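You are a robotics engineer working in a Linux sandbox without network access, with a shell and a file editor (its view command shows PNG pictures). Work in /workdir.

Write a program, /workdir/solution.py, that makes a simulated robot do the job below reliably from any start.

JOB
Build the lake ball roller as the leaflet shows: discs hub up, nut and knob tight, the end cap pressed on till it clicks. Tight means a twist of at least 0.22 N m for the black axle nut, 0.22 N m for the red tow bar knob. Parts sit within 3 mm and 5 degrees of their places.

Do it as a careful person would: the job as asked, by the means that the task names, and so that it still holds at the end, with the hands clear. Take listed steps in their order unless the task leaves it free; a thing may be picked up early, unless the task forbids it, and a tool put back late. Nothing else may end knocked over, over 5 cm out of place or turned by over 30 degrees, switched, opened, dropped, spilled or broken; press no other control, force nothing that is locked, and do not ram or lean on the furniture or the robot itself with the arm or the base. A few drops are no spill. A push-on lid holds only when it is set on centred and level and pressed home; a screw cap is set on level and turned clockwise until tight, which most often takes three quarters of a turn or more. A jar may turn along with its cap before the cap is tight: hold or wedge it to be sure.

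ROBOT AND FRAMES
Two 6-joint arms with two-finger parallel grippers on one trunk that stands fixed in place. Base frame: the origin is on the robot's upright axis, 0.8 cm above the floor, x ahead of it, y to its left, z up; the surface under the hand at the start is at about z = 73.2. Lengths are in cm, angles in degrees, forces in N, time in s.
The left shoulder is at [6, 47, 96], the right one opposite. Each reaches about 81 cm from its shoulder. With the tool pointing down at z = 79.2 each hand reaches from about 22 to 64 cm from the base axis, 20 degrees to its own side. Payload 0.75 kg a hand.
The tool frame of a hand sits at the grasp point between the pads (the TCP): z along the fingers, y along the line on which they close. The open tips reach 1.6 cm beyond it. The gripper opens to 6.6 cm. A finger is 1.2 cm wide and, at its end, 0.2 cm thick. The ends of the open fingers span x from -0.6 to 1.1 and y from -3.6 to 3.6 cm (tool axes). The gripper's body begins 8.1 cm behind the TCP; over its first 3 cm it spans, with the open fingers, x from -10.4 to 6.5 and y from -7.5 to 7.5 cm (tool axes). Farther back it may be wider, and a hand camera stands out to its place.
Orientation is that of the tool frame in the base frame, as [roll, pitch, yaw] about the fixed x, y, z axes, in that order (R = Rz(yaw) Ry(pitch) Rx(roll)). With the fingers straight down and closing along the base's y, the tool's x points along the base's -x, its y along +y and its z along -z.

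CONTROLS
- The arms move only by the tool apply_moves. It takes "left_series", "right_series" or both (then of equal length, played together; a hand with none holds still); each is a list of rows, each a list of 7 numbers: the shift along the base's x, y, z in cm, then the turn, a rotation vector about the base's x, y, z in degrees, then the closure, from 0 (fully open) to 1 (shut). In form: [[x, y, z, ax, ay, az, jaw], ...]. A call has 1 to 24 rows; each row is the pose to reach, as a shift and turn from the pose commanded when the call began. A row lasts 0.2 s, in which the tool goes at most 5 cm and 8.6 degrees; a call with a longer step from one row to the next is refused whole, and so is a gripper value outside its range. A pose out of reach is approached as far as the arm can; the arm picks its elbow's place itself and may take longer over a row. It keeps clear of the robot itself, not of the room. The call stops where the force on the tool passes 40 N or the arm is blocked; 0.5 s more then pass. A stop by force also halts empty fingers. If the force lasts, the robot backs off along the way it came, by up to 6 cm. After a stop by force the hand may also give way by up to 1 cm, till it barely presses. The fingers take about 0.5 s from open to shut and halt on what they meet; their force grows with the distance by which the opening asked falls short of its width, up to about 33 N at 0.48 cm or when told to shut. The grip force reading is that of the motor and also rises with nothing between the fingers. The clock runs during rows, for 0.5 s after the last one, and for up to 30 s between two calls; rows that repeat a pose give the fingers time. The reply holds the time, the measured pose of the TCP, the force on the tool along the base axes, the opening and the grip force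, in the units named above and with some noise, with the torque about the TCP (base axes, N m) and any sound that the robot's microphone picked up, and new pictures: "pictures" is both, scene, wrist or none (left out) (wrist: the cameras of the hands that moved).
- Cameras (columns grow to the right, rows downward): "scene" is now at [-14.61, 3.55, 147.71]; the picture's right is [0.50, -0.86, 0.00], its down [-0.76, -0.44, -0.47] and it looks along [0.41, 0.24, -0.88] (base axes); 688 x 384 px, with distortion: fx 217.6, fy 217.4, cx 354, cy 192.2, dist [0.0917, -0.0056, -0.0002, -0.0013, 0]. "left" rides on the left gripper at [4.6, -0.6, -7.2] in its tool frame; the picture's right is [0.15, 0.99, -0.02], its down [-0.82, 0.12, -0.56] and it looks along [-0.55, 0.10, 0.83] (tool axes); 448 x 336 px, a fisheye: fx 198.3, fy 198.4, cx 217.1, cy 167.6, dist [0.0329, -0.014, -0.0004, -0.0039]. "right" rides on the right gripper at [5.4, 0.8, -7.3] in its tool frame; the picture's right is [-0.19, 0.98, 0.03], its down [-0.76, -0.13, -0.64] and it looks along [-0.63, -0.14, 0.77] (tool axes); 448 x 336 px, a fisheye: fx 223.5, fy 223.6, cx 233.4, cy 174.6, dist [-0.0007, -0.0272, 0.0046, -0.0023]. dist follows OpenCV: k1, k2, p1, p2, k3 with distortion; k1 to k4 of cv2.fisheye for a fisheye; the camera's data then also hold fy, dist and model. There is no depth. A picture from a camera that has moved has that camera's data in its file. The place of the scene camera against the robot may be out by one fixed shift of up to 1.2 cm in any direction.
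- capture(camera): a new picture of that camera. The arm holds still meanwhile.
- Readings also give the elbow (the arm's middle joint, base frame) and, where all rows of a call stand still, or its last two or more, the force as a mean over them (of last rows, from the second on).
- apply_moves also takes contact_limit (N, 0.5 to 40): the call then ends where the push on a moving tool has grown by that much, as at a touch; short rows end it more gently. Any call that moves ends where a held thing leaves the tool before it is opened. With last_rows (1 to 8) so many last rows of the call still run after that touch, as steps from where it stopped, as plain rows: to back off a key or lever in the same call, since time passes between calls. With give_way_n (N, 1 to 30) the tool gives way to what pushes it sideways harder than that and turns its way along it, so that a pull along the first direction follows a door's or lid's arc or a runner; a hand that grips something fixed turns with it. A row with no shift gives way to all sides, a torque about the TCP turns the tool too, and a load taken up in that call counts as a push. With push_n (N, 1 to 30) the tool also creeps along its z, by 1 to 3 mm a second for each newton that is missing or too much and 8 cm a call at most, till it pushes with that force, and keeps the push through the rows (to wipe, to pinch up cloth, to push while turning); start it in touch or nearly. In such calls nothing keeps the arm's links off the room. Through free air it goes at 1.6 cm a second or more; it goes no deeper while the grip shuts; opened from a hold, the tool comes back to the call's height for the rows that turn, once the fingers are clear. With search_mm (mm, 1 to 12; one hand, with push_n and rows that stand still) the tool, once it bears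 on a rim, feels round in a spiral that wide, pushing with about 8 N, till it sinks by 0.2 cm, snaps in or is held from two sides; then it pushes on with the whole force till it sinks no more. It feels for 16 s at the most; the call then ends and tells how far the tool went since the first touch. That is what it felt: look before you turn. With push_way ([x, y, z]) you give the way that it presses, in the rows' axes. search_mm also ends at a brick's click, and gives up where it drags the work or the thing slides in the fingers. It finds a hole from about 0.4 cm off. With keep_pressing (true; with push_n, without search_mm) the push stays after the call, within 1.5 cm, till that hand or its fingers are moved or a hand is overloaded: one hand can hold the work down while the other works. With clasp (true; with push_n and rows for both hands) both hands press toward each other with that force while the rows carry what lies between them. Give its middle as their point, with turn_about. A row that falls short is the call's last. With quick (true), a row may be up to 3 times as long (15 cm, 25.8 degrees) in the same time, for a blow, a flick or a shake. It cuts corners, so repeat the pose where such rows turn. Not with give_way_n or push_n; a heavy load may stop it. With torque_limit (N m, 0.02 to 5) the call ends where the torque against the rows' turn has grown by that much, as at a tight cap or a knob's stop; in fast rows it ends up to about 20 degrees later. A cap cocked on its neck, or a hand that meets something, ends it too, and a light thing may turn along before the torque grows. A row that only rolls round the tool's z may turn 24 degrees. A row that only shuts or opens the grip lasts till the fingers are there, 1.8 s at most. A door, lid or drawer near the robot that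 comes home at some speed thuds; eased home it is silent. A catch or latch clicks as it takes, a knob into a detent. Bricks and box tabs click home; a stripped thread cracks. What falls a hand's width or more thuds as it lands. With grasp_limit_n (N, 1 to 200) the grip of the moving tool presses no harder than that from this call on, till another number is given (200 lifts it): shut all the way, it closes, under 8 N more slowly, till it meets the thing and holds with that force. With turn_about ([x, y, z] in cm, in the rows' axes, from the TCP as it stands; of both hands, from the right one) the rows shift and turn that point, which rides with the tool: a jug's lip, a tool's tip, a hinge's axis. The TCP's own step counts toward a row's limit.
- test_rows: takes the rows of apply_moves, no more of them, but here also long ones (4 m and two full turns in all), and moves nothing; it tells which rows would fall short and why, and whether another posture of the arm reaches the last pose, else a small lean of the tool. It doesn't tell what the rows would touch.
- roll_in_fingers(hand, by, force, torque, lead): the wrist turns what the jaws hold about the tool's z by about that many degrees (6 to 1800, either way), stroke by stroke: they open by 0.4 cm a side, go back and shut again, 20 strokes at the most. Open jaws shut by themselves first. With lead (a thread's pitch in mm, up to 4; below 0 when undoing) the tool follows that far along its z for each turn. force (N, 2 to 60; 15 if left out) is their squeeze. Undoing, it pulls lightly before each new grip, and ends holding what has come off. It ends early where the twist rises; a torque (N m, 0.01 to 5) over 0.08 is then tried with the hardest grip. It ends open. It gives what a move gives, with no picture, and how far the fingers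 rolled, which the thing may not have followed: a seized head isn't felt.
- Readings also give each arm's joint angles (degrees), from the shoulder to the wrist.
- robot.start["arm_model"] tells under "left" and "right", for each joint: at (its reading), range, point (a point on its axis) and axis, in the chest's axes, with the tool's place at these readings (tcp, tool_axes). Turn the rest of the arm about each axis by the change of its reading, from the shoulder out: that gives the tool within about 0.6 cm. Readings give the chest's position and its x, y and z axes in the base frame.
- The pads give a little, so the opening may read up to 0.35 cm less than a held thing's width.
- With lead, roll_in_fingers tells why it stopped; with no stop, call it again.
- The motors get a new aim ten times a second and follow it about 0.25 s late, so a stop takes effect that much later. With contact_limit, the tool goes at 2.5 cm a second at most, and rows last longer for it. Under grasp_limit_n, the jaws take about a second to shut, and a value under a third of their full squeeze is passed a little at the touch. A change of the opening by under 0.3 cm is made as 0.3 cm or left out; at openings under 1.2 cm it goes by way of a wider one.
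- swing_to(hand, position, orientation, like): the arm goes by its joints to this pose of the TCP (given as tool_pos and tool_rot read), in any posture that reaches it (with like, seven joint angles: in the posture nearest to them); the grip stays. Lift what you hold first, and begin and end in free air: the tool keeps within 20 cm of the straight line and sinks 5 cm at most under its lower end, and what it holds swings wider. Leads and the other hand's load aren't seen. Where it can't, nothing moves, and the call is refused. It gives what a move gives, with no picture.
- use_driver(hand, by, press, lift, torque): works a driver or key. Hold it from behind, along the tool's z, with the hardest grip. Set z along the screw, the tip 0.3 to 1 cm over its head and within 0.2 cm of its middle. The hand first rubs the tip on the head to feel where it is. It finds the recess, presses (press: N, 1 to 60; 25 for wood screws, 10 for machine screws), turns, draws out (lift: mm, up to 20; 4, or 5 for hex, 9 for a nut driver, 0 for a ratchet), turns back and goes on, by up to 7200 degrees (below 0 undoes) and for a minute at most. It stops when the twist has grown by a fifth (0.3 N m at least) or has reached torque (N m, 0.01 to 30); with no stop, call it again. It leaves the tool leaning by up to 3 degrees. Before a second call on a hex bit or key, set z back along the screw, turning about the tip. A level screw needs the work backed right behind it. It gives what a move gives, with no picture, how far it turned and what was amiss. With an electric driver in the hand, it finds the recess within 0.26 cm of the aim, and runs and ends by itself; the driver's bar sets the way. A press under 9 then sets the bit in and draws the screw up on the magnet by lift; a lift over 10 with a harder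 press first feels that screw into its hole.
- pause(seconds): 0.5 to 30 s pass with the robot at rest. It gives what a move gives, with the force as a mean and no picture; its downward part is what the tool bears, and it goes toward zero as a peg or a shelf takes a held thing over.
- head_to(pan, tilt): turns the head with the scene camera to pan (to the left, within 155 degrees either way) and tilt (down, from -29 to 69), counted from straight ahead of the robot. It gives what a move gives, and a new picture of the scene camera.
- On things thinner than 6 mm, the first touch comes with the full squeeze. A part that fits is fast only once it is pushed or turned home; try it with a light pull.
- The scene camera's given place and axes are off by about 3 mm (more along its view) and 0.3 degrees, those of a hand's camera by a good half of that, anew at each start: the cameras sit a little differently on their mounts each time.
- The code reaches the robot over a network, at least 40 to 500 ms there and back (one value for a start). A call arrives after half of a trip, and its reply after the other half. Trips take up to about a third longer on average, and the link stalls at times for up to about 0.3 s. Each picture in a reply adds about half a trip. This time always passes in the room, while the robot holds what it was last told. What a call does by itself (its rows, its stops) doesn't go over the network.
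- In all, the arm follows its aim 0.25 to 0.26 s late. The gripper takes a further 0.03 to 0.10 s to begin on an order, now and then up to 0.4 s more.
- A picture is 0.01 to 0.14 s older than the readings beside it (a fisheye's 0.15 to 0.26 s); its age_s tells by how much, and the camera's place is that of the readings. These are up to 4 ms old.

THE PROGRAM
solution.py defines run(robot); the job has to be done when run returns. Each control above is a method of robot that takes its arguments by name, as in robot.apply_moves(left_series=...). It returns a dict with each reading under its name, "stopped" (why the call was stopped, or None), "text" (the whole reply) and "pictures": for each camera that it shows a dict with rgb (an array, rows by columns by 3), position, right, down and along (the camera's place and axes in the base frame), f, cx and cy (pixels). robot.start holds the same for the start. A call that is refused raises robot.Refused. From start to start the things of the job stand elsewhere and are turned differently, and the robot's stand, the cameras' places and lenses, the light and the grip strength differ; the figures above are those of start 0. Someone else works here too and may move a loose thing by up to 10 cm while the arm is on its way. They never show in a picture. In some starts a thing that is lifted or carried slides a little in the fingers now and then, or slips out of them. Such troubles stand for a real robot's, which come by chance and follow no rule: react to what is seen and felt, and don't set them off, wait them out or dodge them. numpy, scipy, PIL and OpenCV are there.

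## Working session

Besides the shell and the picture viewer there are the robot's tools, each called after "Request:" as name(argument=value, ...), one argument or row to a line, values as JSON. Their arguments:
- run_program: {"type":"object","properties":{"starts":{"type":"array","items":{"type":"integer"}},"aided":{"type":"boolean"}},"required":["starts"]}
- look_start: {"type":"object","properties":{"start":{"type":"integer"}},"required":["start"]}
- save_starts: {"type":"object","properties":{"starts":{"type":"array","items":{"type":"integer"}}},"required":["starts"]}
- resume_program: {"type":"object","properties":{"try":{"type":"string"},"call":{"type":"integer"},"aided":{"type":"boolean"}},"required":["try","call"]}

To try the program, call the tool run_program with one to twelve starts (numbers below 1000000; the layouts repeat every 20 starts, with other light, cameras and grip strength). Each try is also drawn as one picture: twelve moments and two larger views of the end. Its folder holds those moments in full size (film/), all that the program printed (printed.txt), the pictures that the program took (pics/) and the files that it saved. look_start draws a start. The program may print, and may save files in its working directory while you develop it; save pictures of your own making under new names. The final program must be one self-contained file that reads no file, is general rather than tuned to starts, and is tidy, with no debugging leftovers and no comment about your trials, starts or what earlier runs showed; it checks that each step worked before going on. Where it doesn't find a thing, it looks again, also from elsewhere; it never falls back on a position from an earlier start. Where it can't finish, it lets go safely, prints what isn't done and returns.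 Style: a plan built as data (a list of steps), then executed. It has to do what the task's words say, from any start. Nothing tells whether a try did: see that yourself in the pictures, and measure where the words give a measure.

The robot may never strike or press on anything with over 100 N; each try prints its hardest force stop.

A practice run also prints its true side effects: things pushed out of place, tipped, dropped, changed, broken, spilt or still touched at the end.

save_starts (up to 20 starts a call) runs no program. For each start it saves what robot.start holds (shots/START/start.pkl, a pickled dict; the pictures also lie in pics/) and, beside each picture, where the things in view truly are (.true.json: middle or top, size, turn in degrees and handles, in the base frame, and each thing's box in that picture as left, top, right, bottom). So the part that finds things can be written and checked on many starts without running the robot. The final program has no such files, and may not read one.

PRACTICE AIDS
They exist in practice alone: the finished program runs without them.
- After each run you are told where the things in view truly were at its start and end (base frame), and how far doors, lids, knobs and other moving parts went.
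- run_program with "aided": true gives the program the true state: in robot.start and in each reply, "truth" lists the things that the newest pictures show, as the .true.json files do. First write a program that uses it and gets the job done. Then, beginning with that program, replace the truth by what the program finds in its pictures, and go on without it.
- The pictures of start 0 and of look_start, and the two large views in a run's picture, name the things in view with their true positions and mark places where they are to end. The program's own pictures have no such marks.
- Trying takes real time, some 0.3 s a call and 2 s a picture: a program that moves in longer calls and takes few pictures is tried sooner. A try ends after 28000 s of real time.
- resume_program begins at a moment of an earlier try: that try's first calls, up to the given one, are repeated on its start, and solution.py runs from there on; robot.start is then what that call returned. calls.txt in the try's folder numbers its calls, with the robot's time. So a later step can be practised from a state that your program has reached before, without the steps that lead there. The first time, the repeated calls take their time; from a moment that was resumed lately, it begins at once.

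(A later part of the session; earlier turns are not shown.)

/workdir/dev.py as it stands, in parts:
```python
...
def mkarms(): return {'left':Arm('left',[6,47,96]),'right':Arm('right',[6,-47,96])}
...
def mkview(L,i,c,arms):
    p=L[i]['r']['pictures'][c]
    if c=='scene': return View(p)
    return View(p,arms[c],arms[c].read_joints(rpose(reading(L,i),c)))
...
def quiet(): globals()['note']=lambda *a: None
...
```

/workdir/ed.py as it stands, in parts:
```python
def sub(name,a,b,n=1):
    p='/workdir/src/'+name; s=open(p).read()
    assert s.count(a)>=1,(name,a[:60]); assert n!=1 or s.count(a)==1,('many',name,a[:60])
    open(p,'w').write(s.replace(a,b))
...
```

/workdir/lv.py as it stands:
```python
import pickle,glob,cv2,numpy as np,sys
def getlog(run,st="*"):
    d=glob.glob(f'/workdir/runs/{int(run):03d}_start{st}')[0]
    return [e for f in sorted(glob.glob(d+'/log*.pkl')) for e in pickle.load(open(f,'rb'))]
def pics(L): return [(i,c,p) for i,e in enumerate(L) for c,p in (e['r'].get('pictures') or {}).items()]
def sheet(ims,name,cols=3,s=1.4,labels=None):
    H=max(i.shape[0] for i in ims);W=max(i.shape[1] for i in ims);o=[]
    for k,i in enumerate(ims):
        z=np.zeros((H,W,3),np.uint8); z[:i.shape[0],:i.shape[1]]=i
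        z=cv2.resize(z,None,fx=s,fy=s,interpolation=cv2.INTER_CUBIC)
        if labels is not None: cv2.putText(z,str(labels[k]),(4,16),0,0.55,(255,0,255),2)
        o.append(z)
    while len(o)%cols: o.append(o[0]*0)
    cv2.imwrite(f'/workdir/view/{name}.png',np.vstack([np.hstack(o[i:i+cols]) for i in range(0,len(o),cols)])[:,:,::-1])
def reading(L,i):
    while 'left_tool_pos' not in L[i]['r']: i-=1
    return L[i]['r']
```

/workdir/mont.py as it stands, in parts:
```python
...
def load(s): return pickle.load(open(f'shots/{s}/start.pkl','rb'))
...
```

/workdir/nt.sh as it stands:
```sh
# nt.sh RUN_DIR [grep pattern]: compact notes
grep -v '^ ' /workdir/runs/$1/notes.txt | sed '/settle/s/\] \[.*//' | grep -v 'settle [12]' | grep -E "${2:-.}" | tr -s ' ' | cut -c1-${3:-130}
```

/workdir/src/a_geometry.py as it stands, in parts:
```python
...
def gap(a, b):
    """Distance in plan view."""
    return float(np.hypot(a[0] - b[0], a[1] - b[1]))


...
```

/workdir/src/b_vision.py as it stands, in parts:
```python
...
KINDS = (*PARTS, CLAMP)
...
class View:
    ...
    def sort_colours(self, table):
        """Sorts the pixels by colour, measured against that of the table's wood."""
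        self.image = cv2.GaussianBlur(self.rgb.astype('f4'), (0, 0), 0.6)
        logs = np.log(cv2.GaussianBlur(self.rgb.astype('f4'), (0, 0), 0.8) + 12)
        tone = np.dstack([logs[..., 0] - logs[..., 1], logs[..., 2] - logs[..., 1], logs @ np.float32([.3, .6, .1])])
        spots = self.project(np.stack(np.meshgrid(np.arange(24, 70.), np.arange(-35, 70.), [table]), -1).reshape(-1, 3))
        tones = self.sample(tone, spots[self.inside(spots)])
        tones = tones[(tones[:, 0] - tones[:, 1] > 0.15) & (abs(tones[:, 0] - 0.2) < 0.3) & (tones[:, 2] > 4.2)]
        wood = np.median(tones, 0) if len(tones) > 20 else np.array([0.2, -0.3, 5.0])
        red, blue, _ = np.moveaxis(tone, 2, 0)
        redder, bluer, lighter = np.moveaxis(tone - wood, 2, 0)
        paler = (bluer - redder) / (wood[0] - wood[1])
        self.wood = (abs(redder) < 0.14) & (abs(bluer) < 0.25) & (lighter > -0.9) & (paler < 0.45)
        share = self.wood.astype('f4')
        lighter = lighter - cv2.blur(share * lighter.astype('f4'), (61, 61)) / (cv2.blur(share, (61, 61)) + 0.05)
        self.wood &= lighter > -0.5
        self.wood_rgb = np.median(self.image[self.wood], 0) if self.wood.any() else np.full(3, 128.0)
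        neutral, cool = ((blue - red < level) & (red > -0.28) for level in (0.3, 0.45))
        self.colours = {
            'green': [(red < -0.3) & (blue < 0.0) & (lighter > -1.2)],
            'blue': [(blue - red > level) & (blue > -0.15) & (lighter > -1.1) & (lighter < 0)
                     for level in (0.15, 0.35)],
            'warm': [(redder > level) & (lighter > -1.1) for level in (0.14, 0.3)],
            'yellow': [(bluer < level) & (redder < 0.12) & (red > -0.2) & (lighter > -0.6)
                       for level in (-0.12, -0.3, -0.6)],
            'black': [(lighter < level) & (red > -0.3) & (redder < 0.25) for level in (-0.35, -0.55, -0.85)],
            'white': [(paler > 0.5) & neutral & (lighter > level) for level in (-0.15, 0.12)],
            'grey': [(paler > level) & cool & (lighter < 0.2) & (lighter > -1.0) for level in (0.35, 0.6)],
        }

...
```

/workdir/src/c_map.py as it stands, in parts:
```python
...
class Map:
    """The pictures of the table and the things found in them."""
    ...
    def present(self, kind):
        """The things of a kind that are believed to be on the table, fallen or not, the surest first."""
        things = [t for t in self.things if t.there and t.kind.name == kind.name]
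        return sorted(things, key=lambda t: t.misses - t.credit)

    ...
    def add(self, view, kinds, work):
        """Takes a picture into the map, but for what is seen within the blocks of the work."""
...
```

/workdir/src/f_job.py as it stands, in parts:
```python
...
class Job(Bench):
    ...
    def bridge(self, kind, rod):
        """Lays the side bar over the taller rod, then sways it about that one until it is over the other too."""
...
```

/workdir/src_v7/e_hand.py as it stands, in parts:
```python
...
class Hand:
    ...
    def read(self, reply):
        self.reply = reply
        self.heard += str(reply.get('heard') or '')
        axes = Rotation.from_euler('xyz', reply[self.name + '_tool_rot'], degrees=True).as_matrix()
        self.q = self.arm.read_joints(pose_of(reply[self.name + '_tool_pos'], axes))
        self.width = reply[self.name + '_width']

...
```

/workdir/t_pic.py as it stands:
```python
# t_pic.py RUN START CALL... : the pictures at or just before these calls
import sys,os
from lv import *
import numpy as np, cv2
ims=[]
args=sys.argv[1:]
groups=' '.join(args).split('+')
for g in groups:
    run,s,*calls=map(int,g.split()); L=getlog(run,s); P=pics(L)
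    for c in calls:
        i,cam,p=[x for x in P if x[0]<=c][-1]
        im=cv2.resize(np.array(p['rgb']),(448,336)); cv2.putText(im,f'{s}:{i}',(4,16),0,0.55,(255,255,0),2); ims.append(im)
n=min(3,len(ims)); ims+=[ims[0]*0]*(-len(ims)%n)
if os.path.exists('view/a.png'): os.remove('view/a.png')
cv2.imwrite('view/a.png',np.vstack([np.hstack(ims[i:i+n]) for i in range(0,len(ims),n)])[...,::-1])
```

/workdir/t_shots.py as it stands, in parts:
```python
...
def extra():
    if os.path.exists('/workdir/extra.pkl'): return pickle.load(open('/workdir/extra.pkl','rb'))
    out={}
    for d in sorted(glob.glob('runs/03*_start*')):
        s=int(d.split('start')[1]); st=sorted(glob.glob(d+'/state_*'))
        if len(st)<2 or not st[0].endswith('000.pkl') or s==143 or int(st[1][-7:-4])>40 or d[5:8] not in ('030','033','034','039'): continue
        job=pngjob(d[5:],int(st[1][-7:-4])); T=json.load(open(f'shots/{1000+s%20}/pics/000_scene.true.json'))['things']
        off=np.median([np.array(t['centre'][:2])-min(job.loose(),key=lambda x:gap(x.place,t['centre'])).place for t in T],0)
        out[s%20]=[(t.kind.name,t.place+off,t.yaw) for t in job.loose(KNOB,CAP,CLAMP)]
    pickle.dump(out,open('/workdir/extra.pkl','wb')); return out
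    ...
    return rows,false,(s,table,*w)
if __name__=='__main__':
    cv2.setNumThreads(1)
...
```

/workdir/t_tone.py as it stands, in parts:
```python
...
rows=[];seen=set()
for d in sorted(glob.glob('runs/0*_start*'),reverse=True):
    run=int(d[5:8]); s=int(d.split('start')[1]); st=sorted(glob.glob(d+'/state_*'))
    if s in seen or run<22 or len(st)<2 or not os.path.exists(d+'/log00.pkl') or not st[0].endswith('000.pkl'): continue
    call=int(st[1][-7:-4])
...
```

View /workdir/view/b.png

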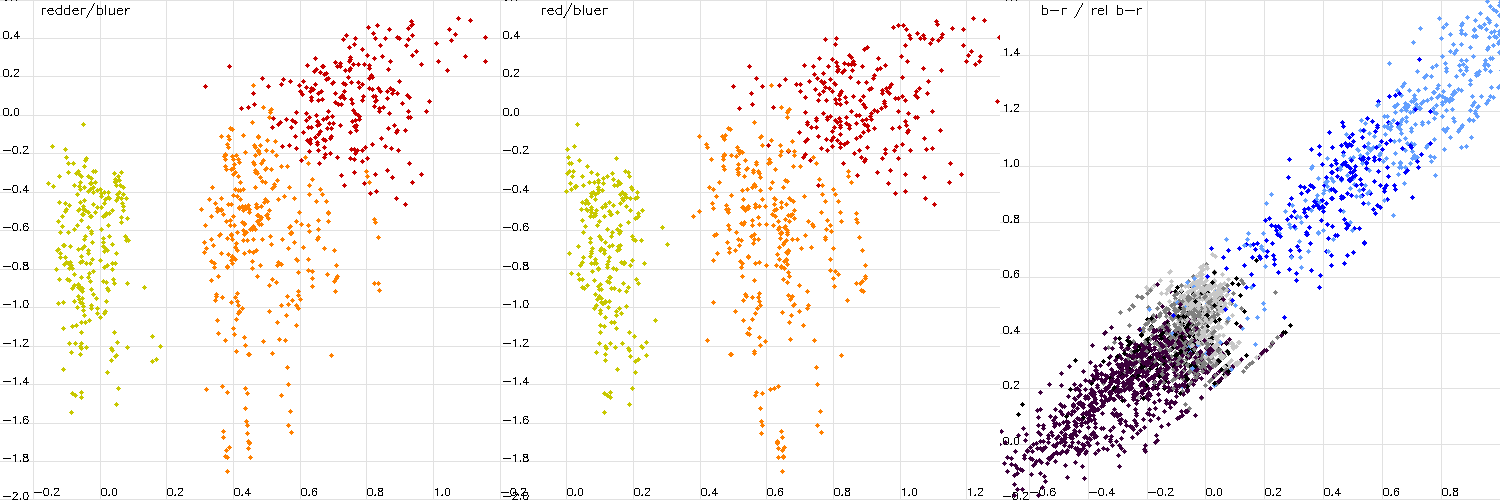

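```bash
cd /workdir && rm extra.pkl && sed -i "s/ or s==143 or/ or/; s/X\[s%20\]/X.get(s%20,[])/" t_shots.py && time OMP_NUM_THREADS=1 python3 t_shots.py && python3 tmp_b.py
```

```text
orange disc 244 rate 0.99 q 0.95 missed [1006, 1066, 1086]
green disc 399 rate 0.96 q 0.92 missed [1015, 1031, 1035, 1055, 1069, 1075, 1088, 1089, 1095, 1109, 1111, 1115, 1129, 1131, 1135, 1148, 1155]
white bush 297 rate 0.99 q 0.89 missed [1005, 1025, 1125, 1145]
black spacer 542 rate 0.96 q 0.79 missed [1033, 1036, 1038, 1053, 1056, 1058, 1073, 1076, 1093, 1096, 1101, 1113, 1116, 1118, 1129, 1133, 1138, 1153]
yellow bobbin 143 rate 0.96 q 0.71 missed [1001, 1003, 1063, 1103, 1123, 1145]
grey sleeve 310 rate 0.84 q 0.55 missed [1005, 1010, 1015, 1016, 1018, 1019, 1019, 1025, 1025, 1030, 1036, 1050, 1055, 1056, 1056, 1058, 1059, 1059]
side bar 160 rate 1.00 q 0.84 missed []
black axle nut 139 rate 0.99 q 0.84 missed [1063]
red tow bar knob 139 rate 0.99 q 0.91 missed [1019]
blue end cap 123 rate 0.65 q 0.48 missed [1003, 1012, 1013, 1015, 1016, 1018, 1022, 1023, 1027, 1035, 1037, 1038, 1043, 1046, 1055, 1057, 1058, 1063]
clamp 317 rate 0.99 q 0.61 missed [1144, 1144]
false [(1015, 'black spacer', array([54.,  1.]), 0.12, 'grey sleeve'), (1024, 'black axle nut', array([ 55., -12.]), 0.37, 'black spacer'), (1038, 'black axle nut', array([58., 38.]), 0.34, 'black spacer'), (1051, 'black axle nut', array([44., -9.]), 0.51, 'black spacer'), (1058, 'black axle nut', array([58., 38.]), 0.54, 'black spacer'), (1059, 'black spacer', array([ 66., -22.]), 0.03, 'grey sleeve'), (1072, 'black axle nut', array([33., -6.]), 0.36, 'grey sleeve'), (1096, 'black axle nut', array([60., 30.]), 0.43, 'black spacer'), (1096, 'black spacer', array([55., -6.]), 0.13, 'grey sleeve'), (1138, 'black axle nut', array([58.,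 38.]), 0.55, 'black spacer'), (1144, 'black axle nut', array([61., 33.]), 0.32, 'clamp'), (1145, 'black spacer', array([ 55., -35.]), 0.04, 'grey sleeve'), (1151, 'black axle nut', array([44., -9.]), 0.44, 'black spacer')]
[[73.1  73.1  74.   75.   75.  ]
 [-0.01  0.02  0.16  0.32  0.34]
 [-0.82 -0.55 -0.27 -0.13 -0.04]
 [ 4.59  4.66  4.93  5.24  5.27]
 [ 0.21  0.26  0.46  0.72  0.81]]
real	1m10.316s
user	2m15.102s
sys	0m0.516s
```

```bash
cd /workdir && grep -n "step = 2" src/f_bench.py; ls -la /tmp/tones2.pkl /tmp/woods.pkl view/b.png; ls runs/039_start144 | head -8
```

```text
300:            step = 2 if lean < -45 else 6
-rw-r--r-- 1 agent agent 348422 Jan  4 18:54 /tmp/tones2.pkl
-rw-r--r-- 1 agent agent   6553 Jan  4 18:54 /tmp/woods.pkl
-rw-r--r-- 1 agent agent  96999 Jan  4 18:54 view/b.png
calls.txt
film
film.png
log00.pkl
log01.pkl
log02.pkl
log03.pkl
log04.pkl
```

View /workdir/view/b.png

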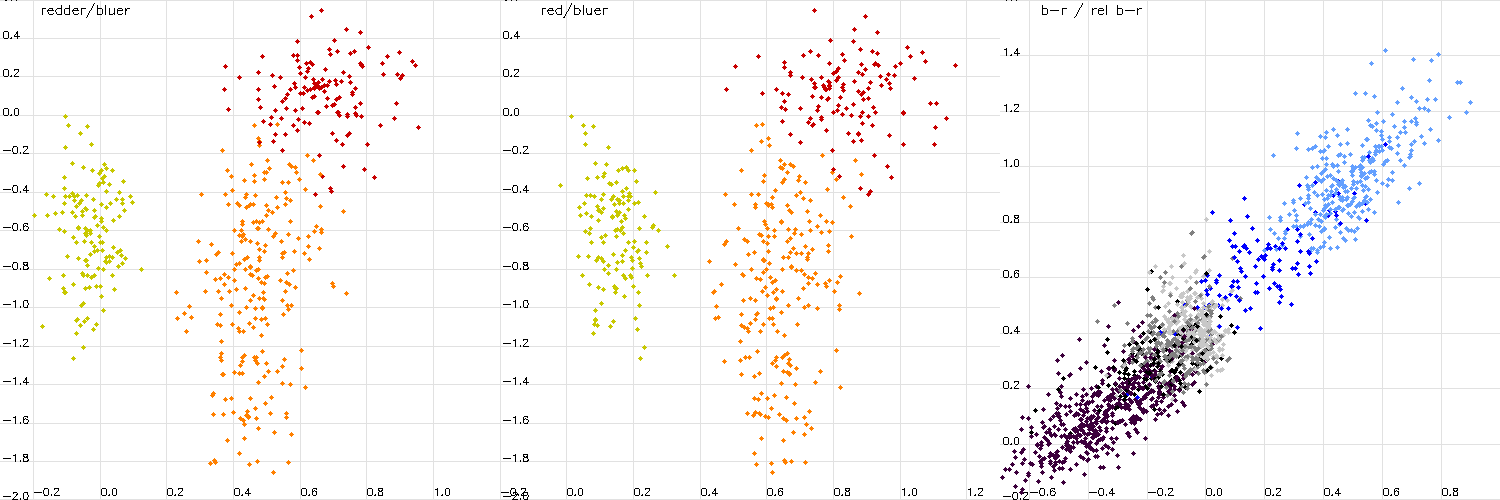

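```bash
cd /workdir
cat > t_surv.py <<'E'
# offline survey on all logged starts: weakest credit of each kind, best false credit
from dev import *
import dev,os
from multiprocessing import Pool
quiet()
X=pickle.load(open('extra.pkl','rb'))
def one(a):
    d,s,call=a
    L=pickle.load(open(d+'/log00.pkl','rb')); arms=mkarms(); M=Map(list(arms.values()))
    for i,c,p in pics(L):
        if 0<i<=call: M.add(mkview(L,i,c,arms),KINDS,[])
    T=[(t['name'].replace(' rope',''),np.array(t['centre'][:2])) for t in json.load(open(f'shots/{1000+s%20}/pics/000_scene.true.json'))['things']]+[(n,p) for n,p,y in X[s%20]]
    row=[];bad=[]
    for k in KINDS:
        ok=[t for t in M.present(k) if any(n==k.name and gap(p,t.place)<1.5 for n,p in T)]
        row.append(ok[k.count-1].credit if len(ok)>=k.count else 0)
        bad+=[(k.name,round(float(t.credit),1),*np.round(t.place).astype(int).tolist()) for t in M.present(k) if t not in ok[:k.count] and t.credit>0.75]
    return s,row,bad
if __name__=='__main__':
    jobs={}
    for d in sorted(glob.glob('runs/0*_start*')):
        run=int(d[5:8]); s=int(d.split('start')[1]); st=sorted(glob.glob(d+'/state_*'))
        if run<22 or len(st)<2 or not os.path.exists(d+'/log00.pkl') or not st[0].endswith('000.pkl') or int(st[1][-7:-4])>40: continue
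        jobs[s]=(d,s,int(st[1][-7:-4]))
    cv2.setNumThreads(1)
    with Pool(2) as p: R=p.map(one,list(jobs.values()))
    C=np.array([r[1] for r in R]); S=np.array([r[0] for r in R])
    for i,k in enumerate(KINDS): print(k.name,'mean %.1f'%C[:,i].mean(),[(int(S[j]),round(float(C[j,i]),1)) for j in np.argsort(C[:,i])[:5]])
    print([(r[0],r[2]) for r in R if r[2]])
E
time OMP_NUM_THREADS=1 python3 t_surv.py
cat > tmp_c.py <<'E'
from dev import *
R=pickle.load(open('/tmp/tones2.pkl','rb'))
d=sorted([r for r in R if r[2]=='yellow bobbin'],key=lambda r:r[4]-r[7])[:10]
ims=[];lab=[]
for r in d:
    s=r[0]; t=[t for t in json.load(open(f'shots/{s}/pics/000_scene.true.json'))['things'] if 'bobbin' in t['name']][0]
    if 'box' not in t: continue
    b=t['box']; x,y=(b[0]+b[2])//2,(b[1]+b[3])//2
    im=pickle.load(open(f'shots/{s}/start.pkl','rb'))['pictures']['scene']['rgb']; ims.append(np.pad(im,((30,30),(30,30),(0,0)))[y:y+60,x:x+60]); lab.append(f'{s} {r[-1]:.1f}'); print(s,np.array(r[3:6]),np.array(r[6:9])-r[3:6])
sheet(ims,'a',5,3.5,lab)
E
python3 tmp_c.py
```

```text
orange disc mean 5.5 [(101, 0.0), (104, 0.0), (135, 3.6), (116, 3.9), (127, 4.0)]
green disc mean 5.3 [(101, 0.0), (104, 0.0), (135, 2.7), (133, 3.4), (124, 3.9)]
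white bush mean 6.8 [(101, 0.0), (104, 0.0), (139, 4.5), (125, 5.1), (119, 5.5)]
black spacer mean 5.2 [(101, 0.0), (104, 0.0), (143, 3.7), (126, 4.1), (144, 4.3)]
yellow bobbin mean 6.2 [(101, 0.0), (104, 0.0), (143, 0.0), (130, 2.0), (131, 4.7)]
grey sleeve mean 3.5 [(101, 0.0), (104, 0.0), (145, 1.6), (112, 1.9), (130, 2.0)]
side bar mean 6.4 [(101, 0.0), (104, 0.0), (117, 5.1), (137, 5.2), (135, 5.2)]
black axle nut mean 6.2 [(101, 0.0), (104, 0.0), (112, 4.1), (125, 4.2), (113, 4.4)]
red tow bar knob mean 7.6 [(101, 0.0), (104, 0.0), (130, 4.5), (142, 5.5), (141, 6.2)]
blue end cap mean 4.7 [(104, 0.0), (101, 0.9), (128, 3.1), (112, 3.2), (141, 3.2)]
clamp mean 5.0 [(101, 0.0), (104, 0.0), (140, 3.9), (124, 4.2), (137, 4.4)]
[(101, [('clamp', 1.7, 43, 29)]), (104, [('clamp', 1.2, 60, 8)]), (118, [('grey sleeve', 0.9, 60, 31)]), (143, [('red tow bar knob', 1.2, 47, -9)])]
1103 [ 0.12 -0.34  4.9 ] [-0.1  -0.    0.13]
1063 [ 0.14 -0.47  4.78] [-0.09 -0.05  0.01]
1003 [ 0.12 -0.31  4.99] [-0.04 -0.06 -0.05]
1123 [ 0.11 -0.18  5.06] [-0.06 -0.1   0.03]
1129 [ 0.08 -0.58  4.92] [-0.02 -0.15  0.2 ]
1043 [ 0.23 -0.27  5.13] [-0.1  -0.17  0.02]
1023 [ 0.17 -0.21  5.07] [-0.08 -0.25  0.08]
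1065 [ 0.11 -0.17  5.07] [ 0.01 -0.26  0.06]
1143 [ 0.23 -0.15  4.75] [-0.05 -0.27 -0.05]
1018 [ 0.15 -0.43  4.9 ] [ 0.02 -0.28  0.23]
real	3m27.774s
user	6m33.322s
sys	0m0.622s
```

View /workdir/view/a.png

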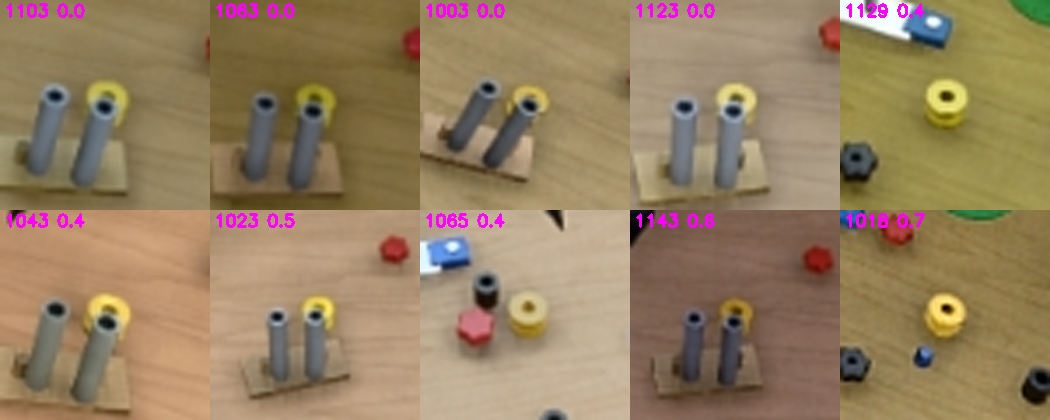

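```bash
cd /workdir && python3 - <<'E'
from ed import *
sub('b_vision.py',"""            'warm': [(redder > level) & (lighter > -1.1) for level in (0.14, 0.3)],
            'yellow': [(bluer < level) & (redder < 0.12) & (red > -0.2) & (lighter > -0.6)
""","""            'warm': [(redder > level) & (red + redder > 0.5) & (lighter > -1.1) for level in (0.14, 0.3)],
            'yellow': [(bluer < level) & (red + redder < 0.65) & (red > -0.2) & (lighter > -0.6)
""")
import pickle,glob
from lv import pics
for d in glob.glob('runs/0*_start10[14]'):
    for f in glob.glob(d+'/log00.pkl'): print(f,len(pics(pickle.load(open(f,'rb')))))
E
sed -i 's/if run<22 or/if run<33 or/' t_surv.py; OMP_NUM_THREADS=1 python3 t_surv.py; OMP_NUM_THREADS=1 python3 t_shots.py | cut -c1-150
```

```text
runs/030_start104/log00.pkl 49
runs/030_start101/log00.pkl 47
runs/031_start101/log00.pkl 8
runs/032_start104/log00.pkl 8
orange disc mean 5.9 [(135, 3.6), (116, 3.9), (141, 4.0), (127, 4.0), (131, 4.4)]
green disc mean 5.6 [(135, 2.7), (133, 3.4), (124, 3.9), (140, 4.0), (143, 4.1)]
white bush mean 7.2 [(139, 4.5), (125, 5.1), (119, 5.5), (143, 5.9), (144, 6.1)]
black spacer mean 5.6 [(143, 3.7), (144, 4.3), (141, 4.5), (126, 4.6), (142, 4.7)]
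yellow bobbin mean 6.8 [(130, 2.0), (143, 4.0), (131, 4.7), (145, 5.1), (142, 5.1)]
grey sleeve mean 3.8 [(145, 1.6), (112, 1.9), (130, 2.1), (141, 2.1), (131, 2.3)]
side bar mean 6.8 [(117, 5.1), (137, 5.2), (135, 5.2), (127, 5.5), (147, 5.6)]
black axle nut mean 6.6 [(112, 4.1), (125, 4.2), (113, 4.4), (145, 5.0), (131, 5.3)]
red tow bar knob mean 8.1 [(130, 5.3), (142, 5.5), (126, 5.7), (141, 6.1), (112, 6.2)]
blue end cap mean 5.0 [(128, 3.1), (112, 3.2), (141, 3.2), (116, 3.3), (125, 3.5)]
clamp mean 5.3 [(140, 3.9), (124, 4.2), (137, 4.5), (144, 4.5), (117, 4.6)]
[(118, [('grey sleeve', 0.9, 60, 31)])]
orange disc 244 rate 0.99 q 0.95 missed [1006, 1066, 1086]
green disc 399 rate 0.96 q 0.92 missed [1015, 1031, 1035, 1055, 1069, 1075, 1088, 1089, 1095, 1109, 1111, 1115, 1129, 1131, 1135, 1148, 1155]
white bush 297 rate 0.99 q 0.89 missed [1005, 1025, 1125, 1145]
black spacer 542 rate 0.96 q 0.79 missed [1033, 1036, 1038, 1053, 1056, 1058, 1073, 1076, 1093, 1096, 1101, 1113, 1116, 1118, 1129, 1133, 1138, 1153]
yellow bobbin 143 rate 0.97 q 0.72 missed [1003, 1063, 1103, 1123, 1145]
grey sleeve 310 rate 0.84 q 0.55 missed [1005, 1010, 1015, 1016, 1018, 1019, 1019, 1025, 1025, 1030, 1036, 1050, 1055, 1056, 1056, 1058, 1059, 1059]
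side bar 160 rate 1.00 q 0.84 missed []
black axle nut 139 rate 0.99 q 0.84 missed [1063]
red tow bar knob 139 rate 0.99 q 0.91 missed [1019]
blue end cap 123 rate 0.65 q 0.48 missed [1003, 1012, 1013, 1015, 1016, 1018, 1022, 1023, 1027, 1035, 1037, 1038, 1043, 1046, 1055, 1057, 1058, 1063]
clamp 317 rate 0.99 q 0.61 missed [1144, 1144]
false [(1015, 'black spacer', array([54.,  1.]), 0.12, 'grey sleeve'), (1024, 'black axle nut', array([ 55., -12.]), 0.37, 'black spacer'), (1038, 'bl
[[73.1  73.1  74.   75.   75.  ]
 [-0.01  0.02  0.16  0.32  0.34]
 [-0.82 -0.55 -0.27 -0.13 -0.04]
 [ 4.59  4.66  4.93  5.24  5.27]
 [ 0.21  0.26  0.46  0.72  0.81]]
```

```bash
cd /workdir && sh nt.sh 039_start144 | sed -n '/bridge/,$p' | head -70; cat runs/039_start144/printed.txt | tail
```

```text
394 ===== bridge side bar (axle)
397 tip [-0.02 -0.02 0. ] 0.9682593
397 tip [ 0.24 -0.16 0. ] 0.40543795
397 pick left side bar [43.84 26.52] [ 90.31 262.61 48. 1.72 0. 0. 0. ]
399 inspect side bar [43.83 26.53 75.66] 0.83
400 down [0.28 0.03 0.15]
401 settle 0 [0.23 0.04 0.08
403 grip 3.93
403 inspect side bar [43.98 26.5 75.63] 0.89
404 approach [216.73 261.92 4. 22.5 47.67]
406 regard [-0.01 -0. 0.03] 0.88 0.00
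408 settle 0 [-0.01 0.11 -0.27
410 STOP stopped in row 2 (left hand): the force on the tool changed by as much as was asked; the commanded pose now lies on the r
412 regard [0.03 0.02 0.01] 0.94 0.00
412 held [0.01 0.11 0.43] 0.23 [-13.6 3.7 -1.9]
412 past 26.60 0 0.45
413 regard [-0.05 -0.01 0.02] 0.94 0.00
414 settle 0 [-0.1 0.04 -0.21
417 settle 3 [-0.05 0.07 0.04
418 STOP stopped in row 3 (left hand): the force on the tool changed by as much as was asked; the commanded pose now lies on the r
420 regard [-0. 0.01 -0.02] 0.93 0.00
420 held [0.04 0.19 0.51] -0.02 [ 3.2 -0.3 3.1]
420 past 26.60 1 0.51
421 regard [ 0.02 -0.04 0.02] 0.94 0.00
422 settle 0 [-0.04 0.1 -0.3 
424 regard [-0.03 0.02 -0.01] 0.99 0.00
424 held [-0.01 -0. -0.04] 0.02 [20. -4.7 0.2]
424 past 26.60 2 -0.04
425 regard [ 0.03 -0. -0. ] 0.91 0.00
425 held [-0.02 -0.03 -0.01] -0.22 [20.5 -4.8 1.4]
426 STOP stopped in row 3 (left hand): the force on the tool changed by as much as was asked; the commanded pose now lies on the r
428 regard [ 0.07 0.01 -0.03] 0.84 0.00
428 held [ 0.03 -0.01 0.74] -1.92 [ 5.9 -1.1 7.5]
429 regard [-0.01 0.01 0.02] 0.83 0.00
429 held [ 0.01 0.1 -0.33] -1.25 [-17.2 3.9 -4.6]
430 STOP stopped in row 4 (left hand): the force on the tool changed by as much as was asked; the commanded pose now lies on the r
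432 regard [-0.03 -0.03 -0. ] 0.78 0.00
432 held [0.08 0.05 0.07] -11.33 [12.3 -1. 12.6]
433 regard [-0.13 0.03 -0.02] 0.69 0.00
433 held [-0.02 0.1 -0.15] -9.64 [-17.4 4.5 -7.2]
433 TROUBLE the left arm cannot reach
434 STOP stopped in row 6 (left hand): the held thing left the tool; the commanded pose is now the measured one
435 TROUBLE the side bar slipped out of the fingers
440 inspect side bar [59.4 19.52 96.54] 0.53
443 inspect side bar [58.97 19.58 96.59] 0.47
463 TROUBLE the side bar is not seen in its place
464 inspect side bar [59.41 19.48 96.61] 0.51
467 inspect side bar [58.91 19.61 96.63] 0.47
487 TROUBLE the side bar is not seen in its place
488 inspect side bar [59.43 19.44 96.67] 0.52
491 inspect side bar [58.88 19.49 96.66] 0.36
511 TROUBLE the side bar is not seen in its place
512 inspect side bar [59.74 19.57 96.64] 0.48
515 inspect side bar [58.91 19.61 96.64] 0.53
535 TROUBLE the side bar is not seen in its place
bridge side bar (axle): the left arm cannot reach
bridge side bar (axle): the side bar slipped out of the fingers
bridge side bar (axle): the side bar is not seen in its place
bridge side bar (axle): the side bar is not seen in its place
bridge side bar (axle): the side bar is not seen in its place
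bridge side bar (axle): the side bar is not seen in its place
Stopped because the side bar is not seen in its place. Not done: bridge side bar (axle); screw on black axle nut (axle)
```

```bash
cd /workdir && cat > t_bridge.py <<'E'
import glob,re,sys
for d in sorted(sum([glob.glob(f'runs/{int(r):03d}_start*') for r in sys.argv[1:]],[])):
    t=open(d+'/notes.txt').read()
    m=re.search(r'===== bridge(.*?)(=====|\Z)',t,re.S)
    if not m: continue
    b=m.group(1); ap=re.findall(r'approach \[(.*?)\]',b); past=re.findall(r'past \S+ (\d+)',b)
    after=b[b.rfind('past'):]
    H=[(round(float(h.split()[2]),2),round(float(p))) for h,p in re.findall(r'held \[(.*?)\] (\S+)',after)]
    print(d[5:],[int(float(x)) for x in ap[-1].split()] if ap else None,'past',len(past),H,'stops',b.count('STOP'),'/',t.count('changed by as much'),re.findall(r'down \[(.*?)\]',b)[-1].split()[-1])
E
python3 t_bridge.py 30 33 34 39
```

```text
030_start100 [27, 263, 0, 22, 34] past 1 [(-0.06, 0), (-0.16, 0), (0.05, 0)] stops 0 / 0 -0.
030_start101 [21, 276, 0, 22, 39] past 1 [(0.05, 1), (-0.06, 0), (0.06, 1)] stops 0 / 0 0.11
030_start102 [23, 270, 0, 22, 34] past 2 [(-0.06, 1), (0.11, 0), (0.07, 1)] stops 0 / 0 0.04
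030_start103 [27, 265, 0, 22, 35] past 1 [(-0.07, 1), (-0.13, 0), (0.18, 0)] stops 0 / 0 -0.04
030_start104 [209, 264, 4, 22, 47] past 1 [(-0.42, 0), (-1.29, 0), (0.28, 0)] stops 1 / 1 0.21
030_start105 [21, 276, 0, 22, 34] past 1 [(0.09, 1), (0.06, 0), (0.19, 0)] stops 0 / 0 -0.12
030_start106 [25, 275, 0, 22, 35] past 2 [(-0.01, 1), (-0.01, 0), (0.18, 0)] stops 0 / 0 -0.16
030_start107 [28, 266, 0, 22, 28] past 1 [(0.02, 0), (-0.09, 0), (0.18, 0)] stops 0 / 0 -0.02
030_start108 [23, 272, 0, 22, 35] past 1 [(0.08, 1), (0.03, -1), (0.12, 0)] stops 0 / 0 0.07
030_start109 [25, 268, 0, 22, 34] past 1 [(-0.08, 1), (-0.05, 0), (0.14, -1)] stops 0 / 0 0.04
030_start110 [21, 275, 0, 22, 35] past 1 [(0.05, -1), (-0.24, 0), (0.31, 0)] stops 0 / 0 -0.03
030_start111 [25, 269, 0, 22, 19] past 1 [(-0.31, 0), (-0.18, 2), (0.04, 0)] stops 0 / 0 0.13
033_start112 [23, 275, 0, 22, 35] past 1 [(0.07, 0), (0.12, 0), (0.19, 1)] stops 0 / 0 0.
033_start113 [25, 272, 0, 22, 34] past 1 [(-0.05, 1), (-0.05, 0), (0.15, 0)] stops 1 / 0 0.08
033_start114 [26, 269, 0, 22, 34] past 1 [(0.01, 1), (-0.08, 0), (0.15, 0)] stops 0 / 0 -0.05
033_start115 [27, 276, 0, 22, 35] past 1 [(0.02, -1), (-0.13, 0), (0.17, 0)] stops 0 / 0 0.12
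033_start116 [28, 266, 0, 22, 39] past 1 [(0.18, 1), (-0.0, 0), (0.21, 0)] stops 0 / 0 0.
033_start117 [28, 268, 0, 22, 34] past 1 [(-0.15, -1), (-0.02, 0), (0.18, 0)] stops 0 / 0 0.25
033_start118 [26, 271, 0, 22, 34] past 1 [(0.24, 1), (0.01, 0), (0.15, 0)] stops 0 / 0 0.09
033_start119 [27, 273, 0, 22, 35] past 1 [(-0.54, 0), (-0.16, 0), (0.1, 0)] stops 0 / 0 0.06
033_start124 [206, 263, 4, 22, 48] past 1 [(-0.57, -1), (-0.66, 0), (0.2, 0)] stops 1 / 1 -0.12
033_start125 [21, 276, 0, 22, 35] past 1 [(0.17, 1), (-0.16, 0), (0.16, 1)] stops 0 / 0 -0.03
034_start125 [21, 276, 0, 22, 34] past 1 [(-0.08, 0), (-0.08, 0), (0.13, 0)] stops 0 / 0 0.04
034_start126 [24, 274, 0, 22, 35] past 2 [(-0.14, 0), (0.05, 0), (0.13, 0)] stops 0 / 0 0.07
034_start127 [29, 266, 0, 22, 27] past 1 [(0.07, 0), (-0.1, 0), (0.18, 1)] stops 0 / 0 0.04
034_start128 [22, 272, 0, 22, 35] past 1 [(-0.01, 0), (0.04, 1), (0.19, 0)] stops 0 / 0 0.16
034_start129 [25, 267, 0, 22, 34] past 1 [(0.06, 1), (0.08, 0), (0.08, 1)] stops 0 / 0 -0.02
034_start130 [21, 275, 0, 22, 34] past 1 [(0.01, 1), (-0.05, 0), (0.18, 0)] stops 0 / 0 0.08
034_start131 [25, 269, 0, 22, 20] past 1 [(-0.07, 0), (-0.05, 0), (0.12, 0)] stops 0 / 0 0.04Traceback (most recent call last):
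  File "/workdir/t_bridge.py", line 3, in <module>
    t=open(d+'/notes.txt').read()
      ~~~~^^^^^^^^^^^^^^^^
FileNotFoundError: [Errno 2] No such file or directory: 'runs/034_start132/notes.txt'
```

```bash
cd /workdir && python3 t_bridge.py 39; grep -c "changed by as much" runs/03[0349]_start*/notes.txt | grep -v ':0'; sh nt.sh 039_start144 'STOP|=====' 70 | tail -22;  sh nt.sh 039_start147 'STOP|=====|TROUBLE|pick|put' 150 | sed -n '/thread grey/,$p'
```

```text
039_start136 [32, 265, 0, 22, 40] past 2 [(0.08, 0), (-0.13, 0), (0.16, 1)] stops 0 / 0 -0.06
039_start137 [29, 268, 0, 22, 34] past 2 [(-0.05, -1), (0.05, 0), (0.25, 0)] stops 0 / 0 -0.02
039_start138 [29, 271, 0, 22, 34] past 1 [(0.06, 1), (-0.06, 0), (0.15, 0)] stops 0 / 0 0.
039_start140 [31, 263, 0, 22, 35] past 2 [(-0.35, 0), (-0.06, 0), (0.18, 0)] stops 0 / 0 -0.09
039_start141 [21, 275, 0, 22, 35] past 1 [(-0.39, 0), (-0.01, 0), (0.07, 1)] stops 0 / 0 0.07
039_start142 [27, 270, 0, 22, 34] past 1 [(0.01, 0), (-0.17, 0), (0.13, 0)] stops 0 / 0 0.01
039_start144 [216, 261, 4, 22, 47] past 3 [(-0.01, 0), (0.74, -2), (-0.33, -1), (0.07, -11), (-0.15, -10)] stops 5 / 4 0.15
039_start145 [24, 276, 0, 22, 34] past 1 [(-0.3, 0), (0.13, 0), (0.12, 0)] stops 0 / 0 0.
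039_start146 [27, 275, 0, 22, 34] past 1 [(0.03, 1), (0.06, 0), (0.15, 0)] stops 0 / 0 0.05
039_start147 [30, 266, 0, 22, 27] past 1 [(0.07, 1), (-0.09, 0), (0.16, 1)] stops 0 / 0 0.46
runs/030_start104/notes.txt:1
runs/033_start124/notes.txt:1
runs/039_start144/notes.txt:4
0 ===== survey
24 ===== make room
24 ===== thread white bush (axle)
48 ===== thread orange disc (axle)
63 ===== thread black spacer (axle)
81 ===== thread green disc (axle)
102 ===== thread black spacer (axle)
121 ===== thread green disc (axle)
141 ===== thread black spacer (axle)
161 ===== thread green disc (axle)
195 ===== thread black spacer (axle)
228 ===== thread orange disc (axle)
247 ===== thread white bush (axle)
277 ===== thread grey sleeve (tow bar)
291 ===== thread yellow bobbin (tow bar)
315 ===== thread grey sleeve (tow bar)
394 ===== bridge side bar (axle)
410 STOP stopped in row 2 (left hand): the force on the tool changed b
418 STOP stopped in row 3 (left hand): the force on the tool changed b
426 STOP stopped in row 3 (left hand): the force on the tool changed b
430 STOP stopped in row 4 (left hand): the force on the tool changed b
434 STOP stopped in row 6 (left hand): the held thing left the tool; t
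276 ===== thread grey sleeve (tow bar)
277 pick left grey sleeve [44.57 0.02] [ 17.52 342. 35. 2.34 0. 0. 0. ]
403 TROUBLE the grey sleeve has shifted in the fingers
407 STOP stopped in row 3 (left hand): the force on the tool passed its limit at 40 N (the readings are from after the stop); the commanded pose is no
411 put [44.55 0.01 75.22] [44.26 -0.97 83.39] [2000. 342. 0.]
415 pick left grey sleeve [44.26 -0.97] [ 20.34 276.77 35. 2.8 0. 0. 0. ]
417 pick left grey sleeve [45.75 -5.69] [ 9.35 288. 35. 6.51 0. 0. 0. ]
445 ===== thread yellow bobbin (tow bar)
445 pick left yellow bobbin [33.41 21.81] [ 15.71 420. 35. 3.22 0. 0. 0. ]
462 ===== thread grey sleeve (tow bar)
464 pick right grey sleeve [43.94 -1.76] [180.32 17.72 40. 3.41 0. 90. -90. ]
471 pick right grey sleeve [45.39 -1.13] [ 242.01 -163.83 -50. 2.91 0. 90. 90. ]
483 TROUBLE the grey sleeve is out of reach
500 pick right grey sleeve [46.08 -2.45] [189.91 21.9 40. 3.27 0. 90. -90. ]
504 pick right grey sleeve [43.64 -1.93] [ 246.45 -160.68 -50. 3.66 0. 90. 90. ]
519 put [31.5 -4. 74.27] [32.16 -2.97 76.3 ] [176.95 128.55 7.57]
523 pick left grey sleeve [32.16 -2.97] [ 30.15 253.14 35. 7.49 0. 0. 0. ]
525 pick left grey sleeve [32.81 -4.29] [ 11.27 228. 35. 6.37 0. 0. 0. ]
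550 ===== bridge side bar (axle)
553 pick left side bar [30.3 38.77] [ 108.5 -147.33 28. 0.95 0. 0. 0. ]
576 ===== screw on black axle nut (axle)
579 pick right black axle nut [ 27.11 -14.17] [153.91 155.06 35. 5.79 0. 0. 0. ]
589 put [31.5 -1. 74.28] [31.64 -0.54 74.43] [180.22 147.96 4.64]
593 pick left black axle nut [31.64 -0.54] [ 35.9 208.09 35. 2.77 0. 0. -0. ]
690 STOP stopped in row 4 (left hand): the torque grew by the amount asked; the commanded pose is now the measured one
698 ===== screw on red tow bar knob (tow bar)
699 pick left red tow bar knob [40.46 6. ] [ 28.24 266.2 35. 2.43 0. 0. -0. ]
811 STOP stopped in row 11 (left hand): the torque grew by the amount asked; the commanded pose is now the measured one
819 ===== press on blue end cap (axle)
820 pick left blue end cap [32.9 27.89] [ 15.49 420. 35. 3.39 0. 0. 0. ]
854 ===== stand clear
856 ===== end
```

```bash
cd /workdir && sh nt.sh 039_start147 | sed -n '/^276 =====/,/^415/p' | grep -v settle | cut -c1-90; cat t_sl.py
```

```text
276 ===== thread grey sleeve (tow bar)
277 tip [0.02 0.12 0. ] 0.8295376
277 pick left grey sleeve [44.57 0.02] [ 17.52 342. 35. 2.34 0. 0. 0. ]
278 inspect grey sleeve [44.55 0.01 75.21] 1.00
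279 down [-0.14 -0.13 -0.08]
280 grip 1.84
280 inspect grey sleeve [44.46 -0.19 75.27] 0.99
281 approach [29.74 50. 0. 11.3 35.12]
282 regard [-0.03 -0.02 0.06] 0.97 0.00
284 held [-0.06 0.07 0.04] 0.00 [ 8.8 -6.9 3.2]
284 past 24.80 0 0.04
285 regard [ 0.05 0.03 -0.03] 0.99 0.00
290 held [0.48 0.21 0.67] 0.00 [ 3.5 -6.2 14.1]
290 past 22.50 0 0.67
291 regard [-0.08 -0.14 -0. ] 0.99 -0.08
296 held [0.33 0.23 0.69] 0.00 [ 3.5 -4.4 15.6]
296 past 22.50 1 0.69
297 regard [-0.01 -0.07 0.04] 0.99 -0.08
302 held [0.25 0.19 0.71] 0.00 [ 3.6 -4. 13.5]
302 past 22.50 2 0.71
303 regard [-0.03 -0.12 -0.02] 0.99 -0.08
308 held [0.22 0.04 0.7 ] 0.00 [-0.7 0.3 9.9]
308 past 22.50 3 0.70
309 regard [ 0. -0. 0.01] 1.00 -0.08
314 held [0.31 0.22 0.7 ] 0.00 [ 1.8 -5.6 14.4]
314 past 22.50 4 0.70
315 regard [-0.01 -0.11 0.02] 1.00 -0.08
319 held [0.4 0.27 0.71] 0.00 [ 3.8 -5.6 14.4]
319 past 22.50 5 0.71
320 regard [-0.08 -0.05 -0. ] 1.00 -0.08
324 held [0.38 0.29 0.67] 0.00 [-3.2 0.4 10.8]
324 past 22.50 6 0.67
325 regard [-0. -0.17 0.03] 0.99 -0.08
328 held [0.24 0.09 0.73] 0.00 [ 0.1 -3. 8.8]
328 past 22.50 7 0.73
329 regard [-0.01 0.03 0.06] 0.99 -0.08
332 held [0.29 0.1 0.74] 0.00 [ 1.1 -3.3 13.8]
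332 past 22.50 8 0.74
333 regard [-0.06 -0.18 -0.06] 1.00 -0.08
338 held [0.17 0.18 0.64] 0.00 [-1.1 -4.4 12.7]
338 past 22.50 9 0.64
339 regard [-0.07 -0.23 -0.03] 0.99 -0.08
344 held [0.25 0.08 0.61] 0.00 [-1.2 -4.4 12.9]
344 past 22.50 10 0.61
345 regard [-0.08 -0.19 0.02] 1.00 -0.08
350 held [0.12 0.03 0.65] 0.00 [-0.9 -2.8 9.6]
350 past 22.50 11 0.65
351 regard [ 0.03 -0.08 0.07] 0.99 -0.08
355 held [0.24 0.1 0.74] 0.00 [ 1.3 -4.4 13.5]
355 past 22.50 12 0.74
356 regard [ 0.01 -0.01 0.03] 1.00 -0.08
361 held [0.23 0.05 0.77] 0.00 [ 0.2 -3.5 12.4]
361 past 22.50 13 0.77
362 regard [-0.01 0.04 0.01] 1.00 -0.08
366 held [0.24 0.14 0.73] 0.00 [-3.6 -3.2 11.2]
366 past 22.50 14 0.73
367 regard [-0.08 -0.13 -0.04] 0.99 -0.08
372 held [0.09 0.09 0.65] 0.00 [-6.9 -0.5 7.7]
372 past 22.50 15 0.65
373 regard [-0.15 -0.32 -0.06] 0.96 -0.08
378 held [0.02 0.05 0.59] 0.00 [-0.8 -1.5 10.4]
378 past 22.50 16 0.59
379 regard [-0.09 -0.41 0.02] 0.97 -0.08
384 held [-0.01 -0.03 0.52] 0.00 [-0.1 -2.2 7.6]
384 past 22.50 17 0.52
385 regard [-0.1 -0.43 0.14] 0.96 -0.08
390 held [-0.1 -0.06 0.62] 0.00 [-0.5 -4.3 8.3]
390 past 22.50 18 0.62
391 regard [-0.13 -0.43 0.07] 0.85 -0.04
396 held [0.13 0.08 0.63] 0.00 [ 1.5 -4.8 11.8]
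396 past 22.50 19 0.63
397 regard [-0.21 -0.53 0.09] 0.88 -0.08
402 held [-0.15 -0.11 1.44] 0.00 [ 0. 0.3 29.1]
402 past 22.50 20 1.44
403 regard [ 0.13 0.07 -2.82] 0.49 -0.08
403 TROUBLE the grey sleeve has shifted in the fingers
406 regard [ 0.12 0.18 -2.82] 0.35 -0.08
407 STOP stopped in row 3 (left hand): the force on the tool passed its limit at 40 N (the
411 put [44.55 0.01 75.22] [44.26 -0.97 83.39] [2000. 342. 0.]
415 tip [0. 0. 0.] 0.9017906
import sys,re,glob
key=sys.argv[2]
for f in sorted(glob.glob(f'runs/{int(sys.argv[1]):03d}_start*/notes.txt')):
    step='';out=''
    for l in open(f):
        w=l.replace('[',' ').replace(']',' ').split()
        if len(w)<2: continue
        if w[1]=='=====':
            if out: print(f[13:-10],out[:330])
            step=l; out=''
        if key in step:
            if w[1]=='past' and w[2]==sys.argv[3]: out+=f' P{w[3]}({w[4]},{w[5]},{w[6]})'
            if w[1]=='settle' and w[2]=='0': out+=' s'
            if w[1]=='approach': out+=f' az{w[3]}'
            if w[1]=='regard' and max(abs(float(w[2])),abs(float(w[3])))>0.025: out+=f' r({w[2]},{w[3]})'
```

```bash
cd /workdir && python3 t_pic.py 39 147 283 287 291 340 403 406
```

```text
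(no output)
```

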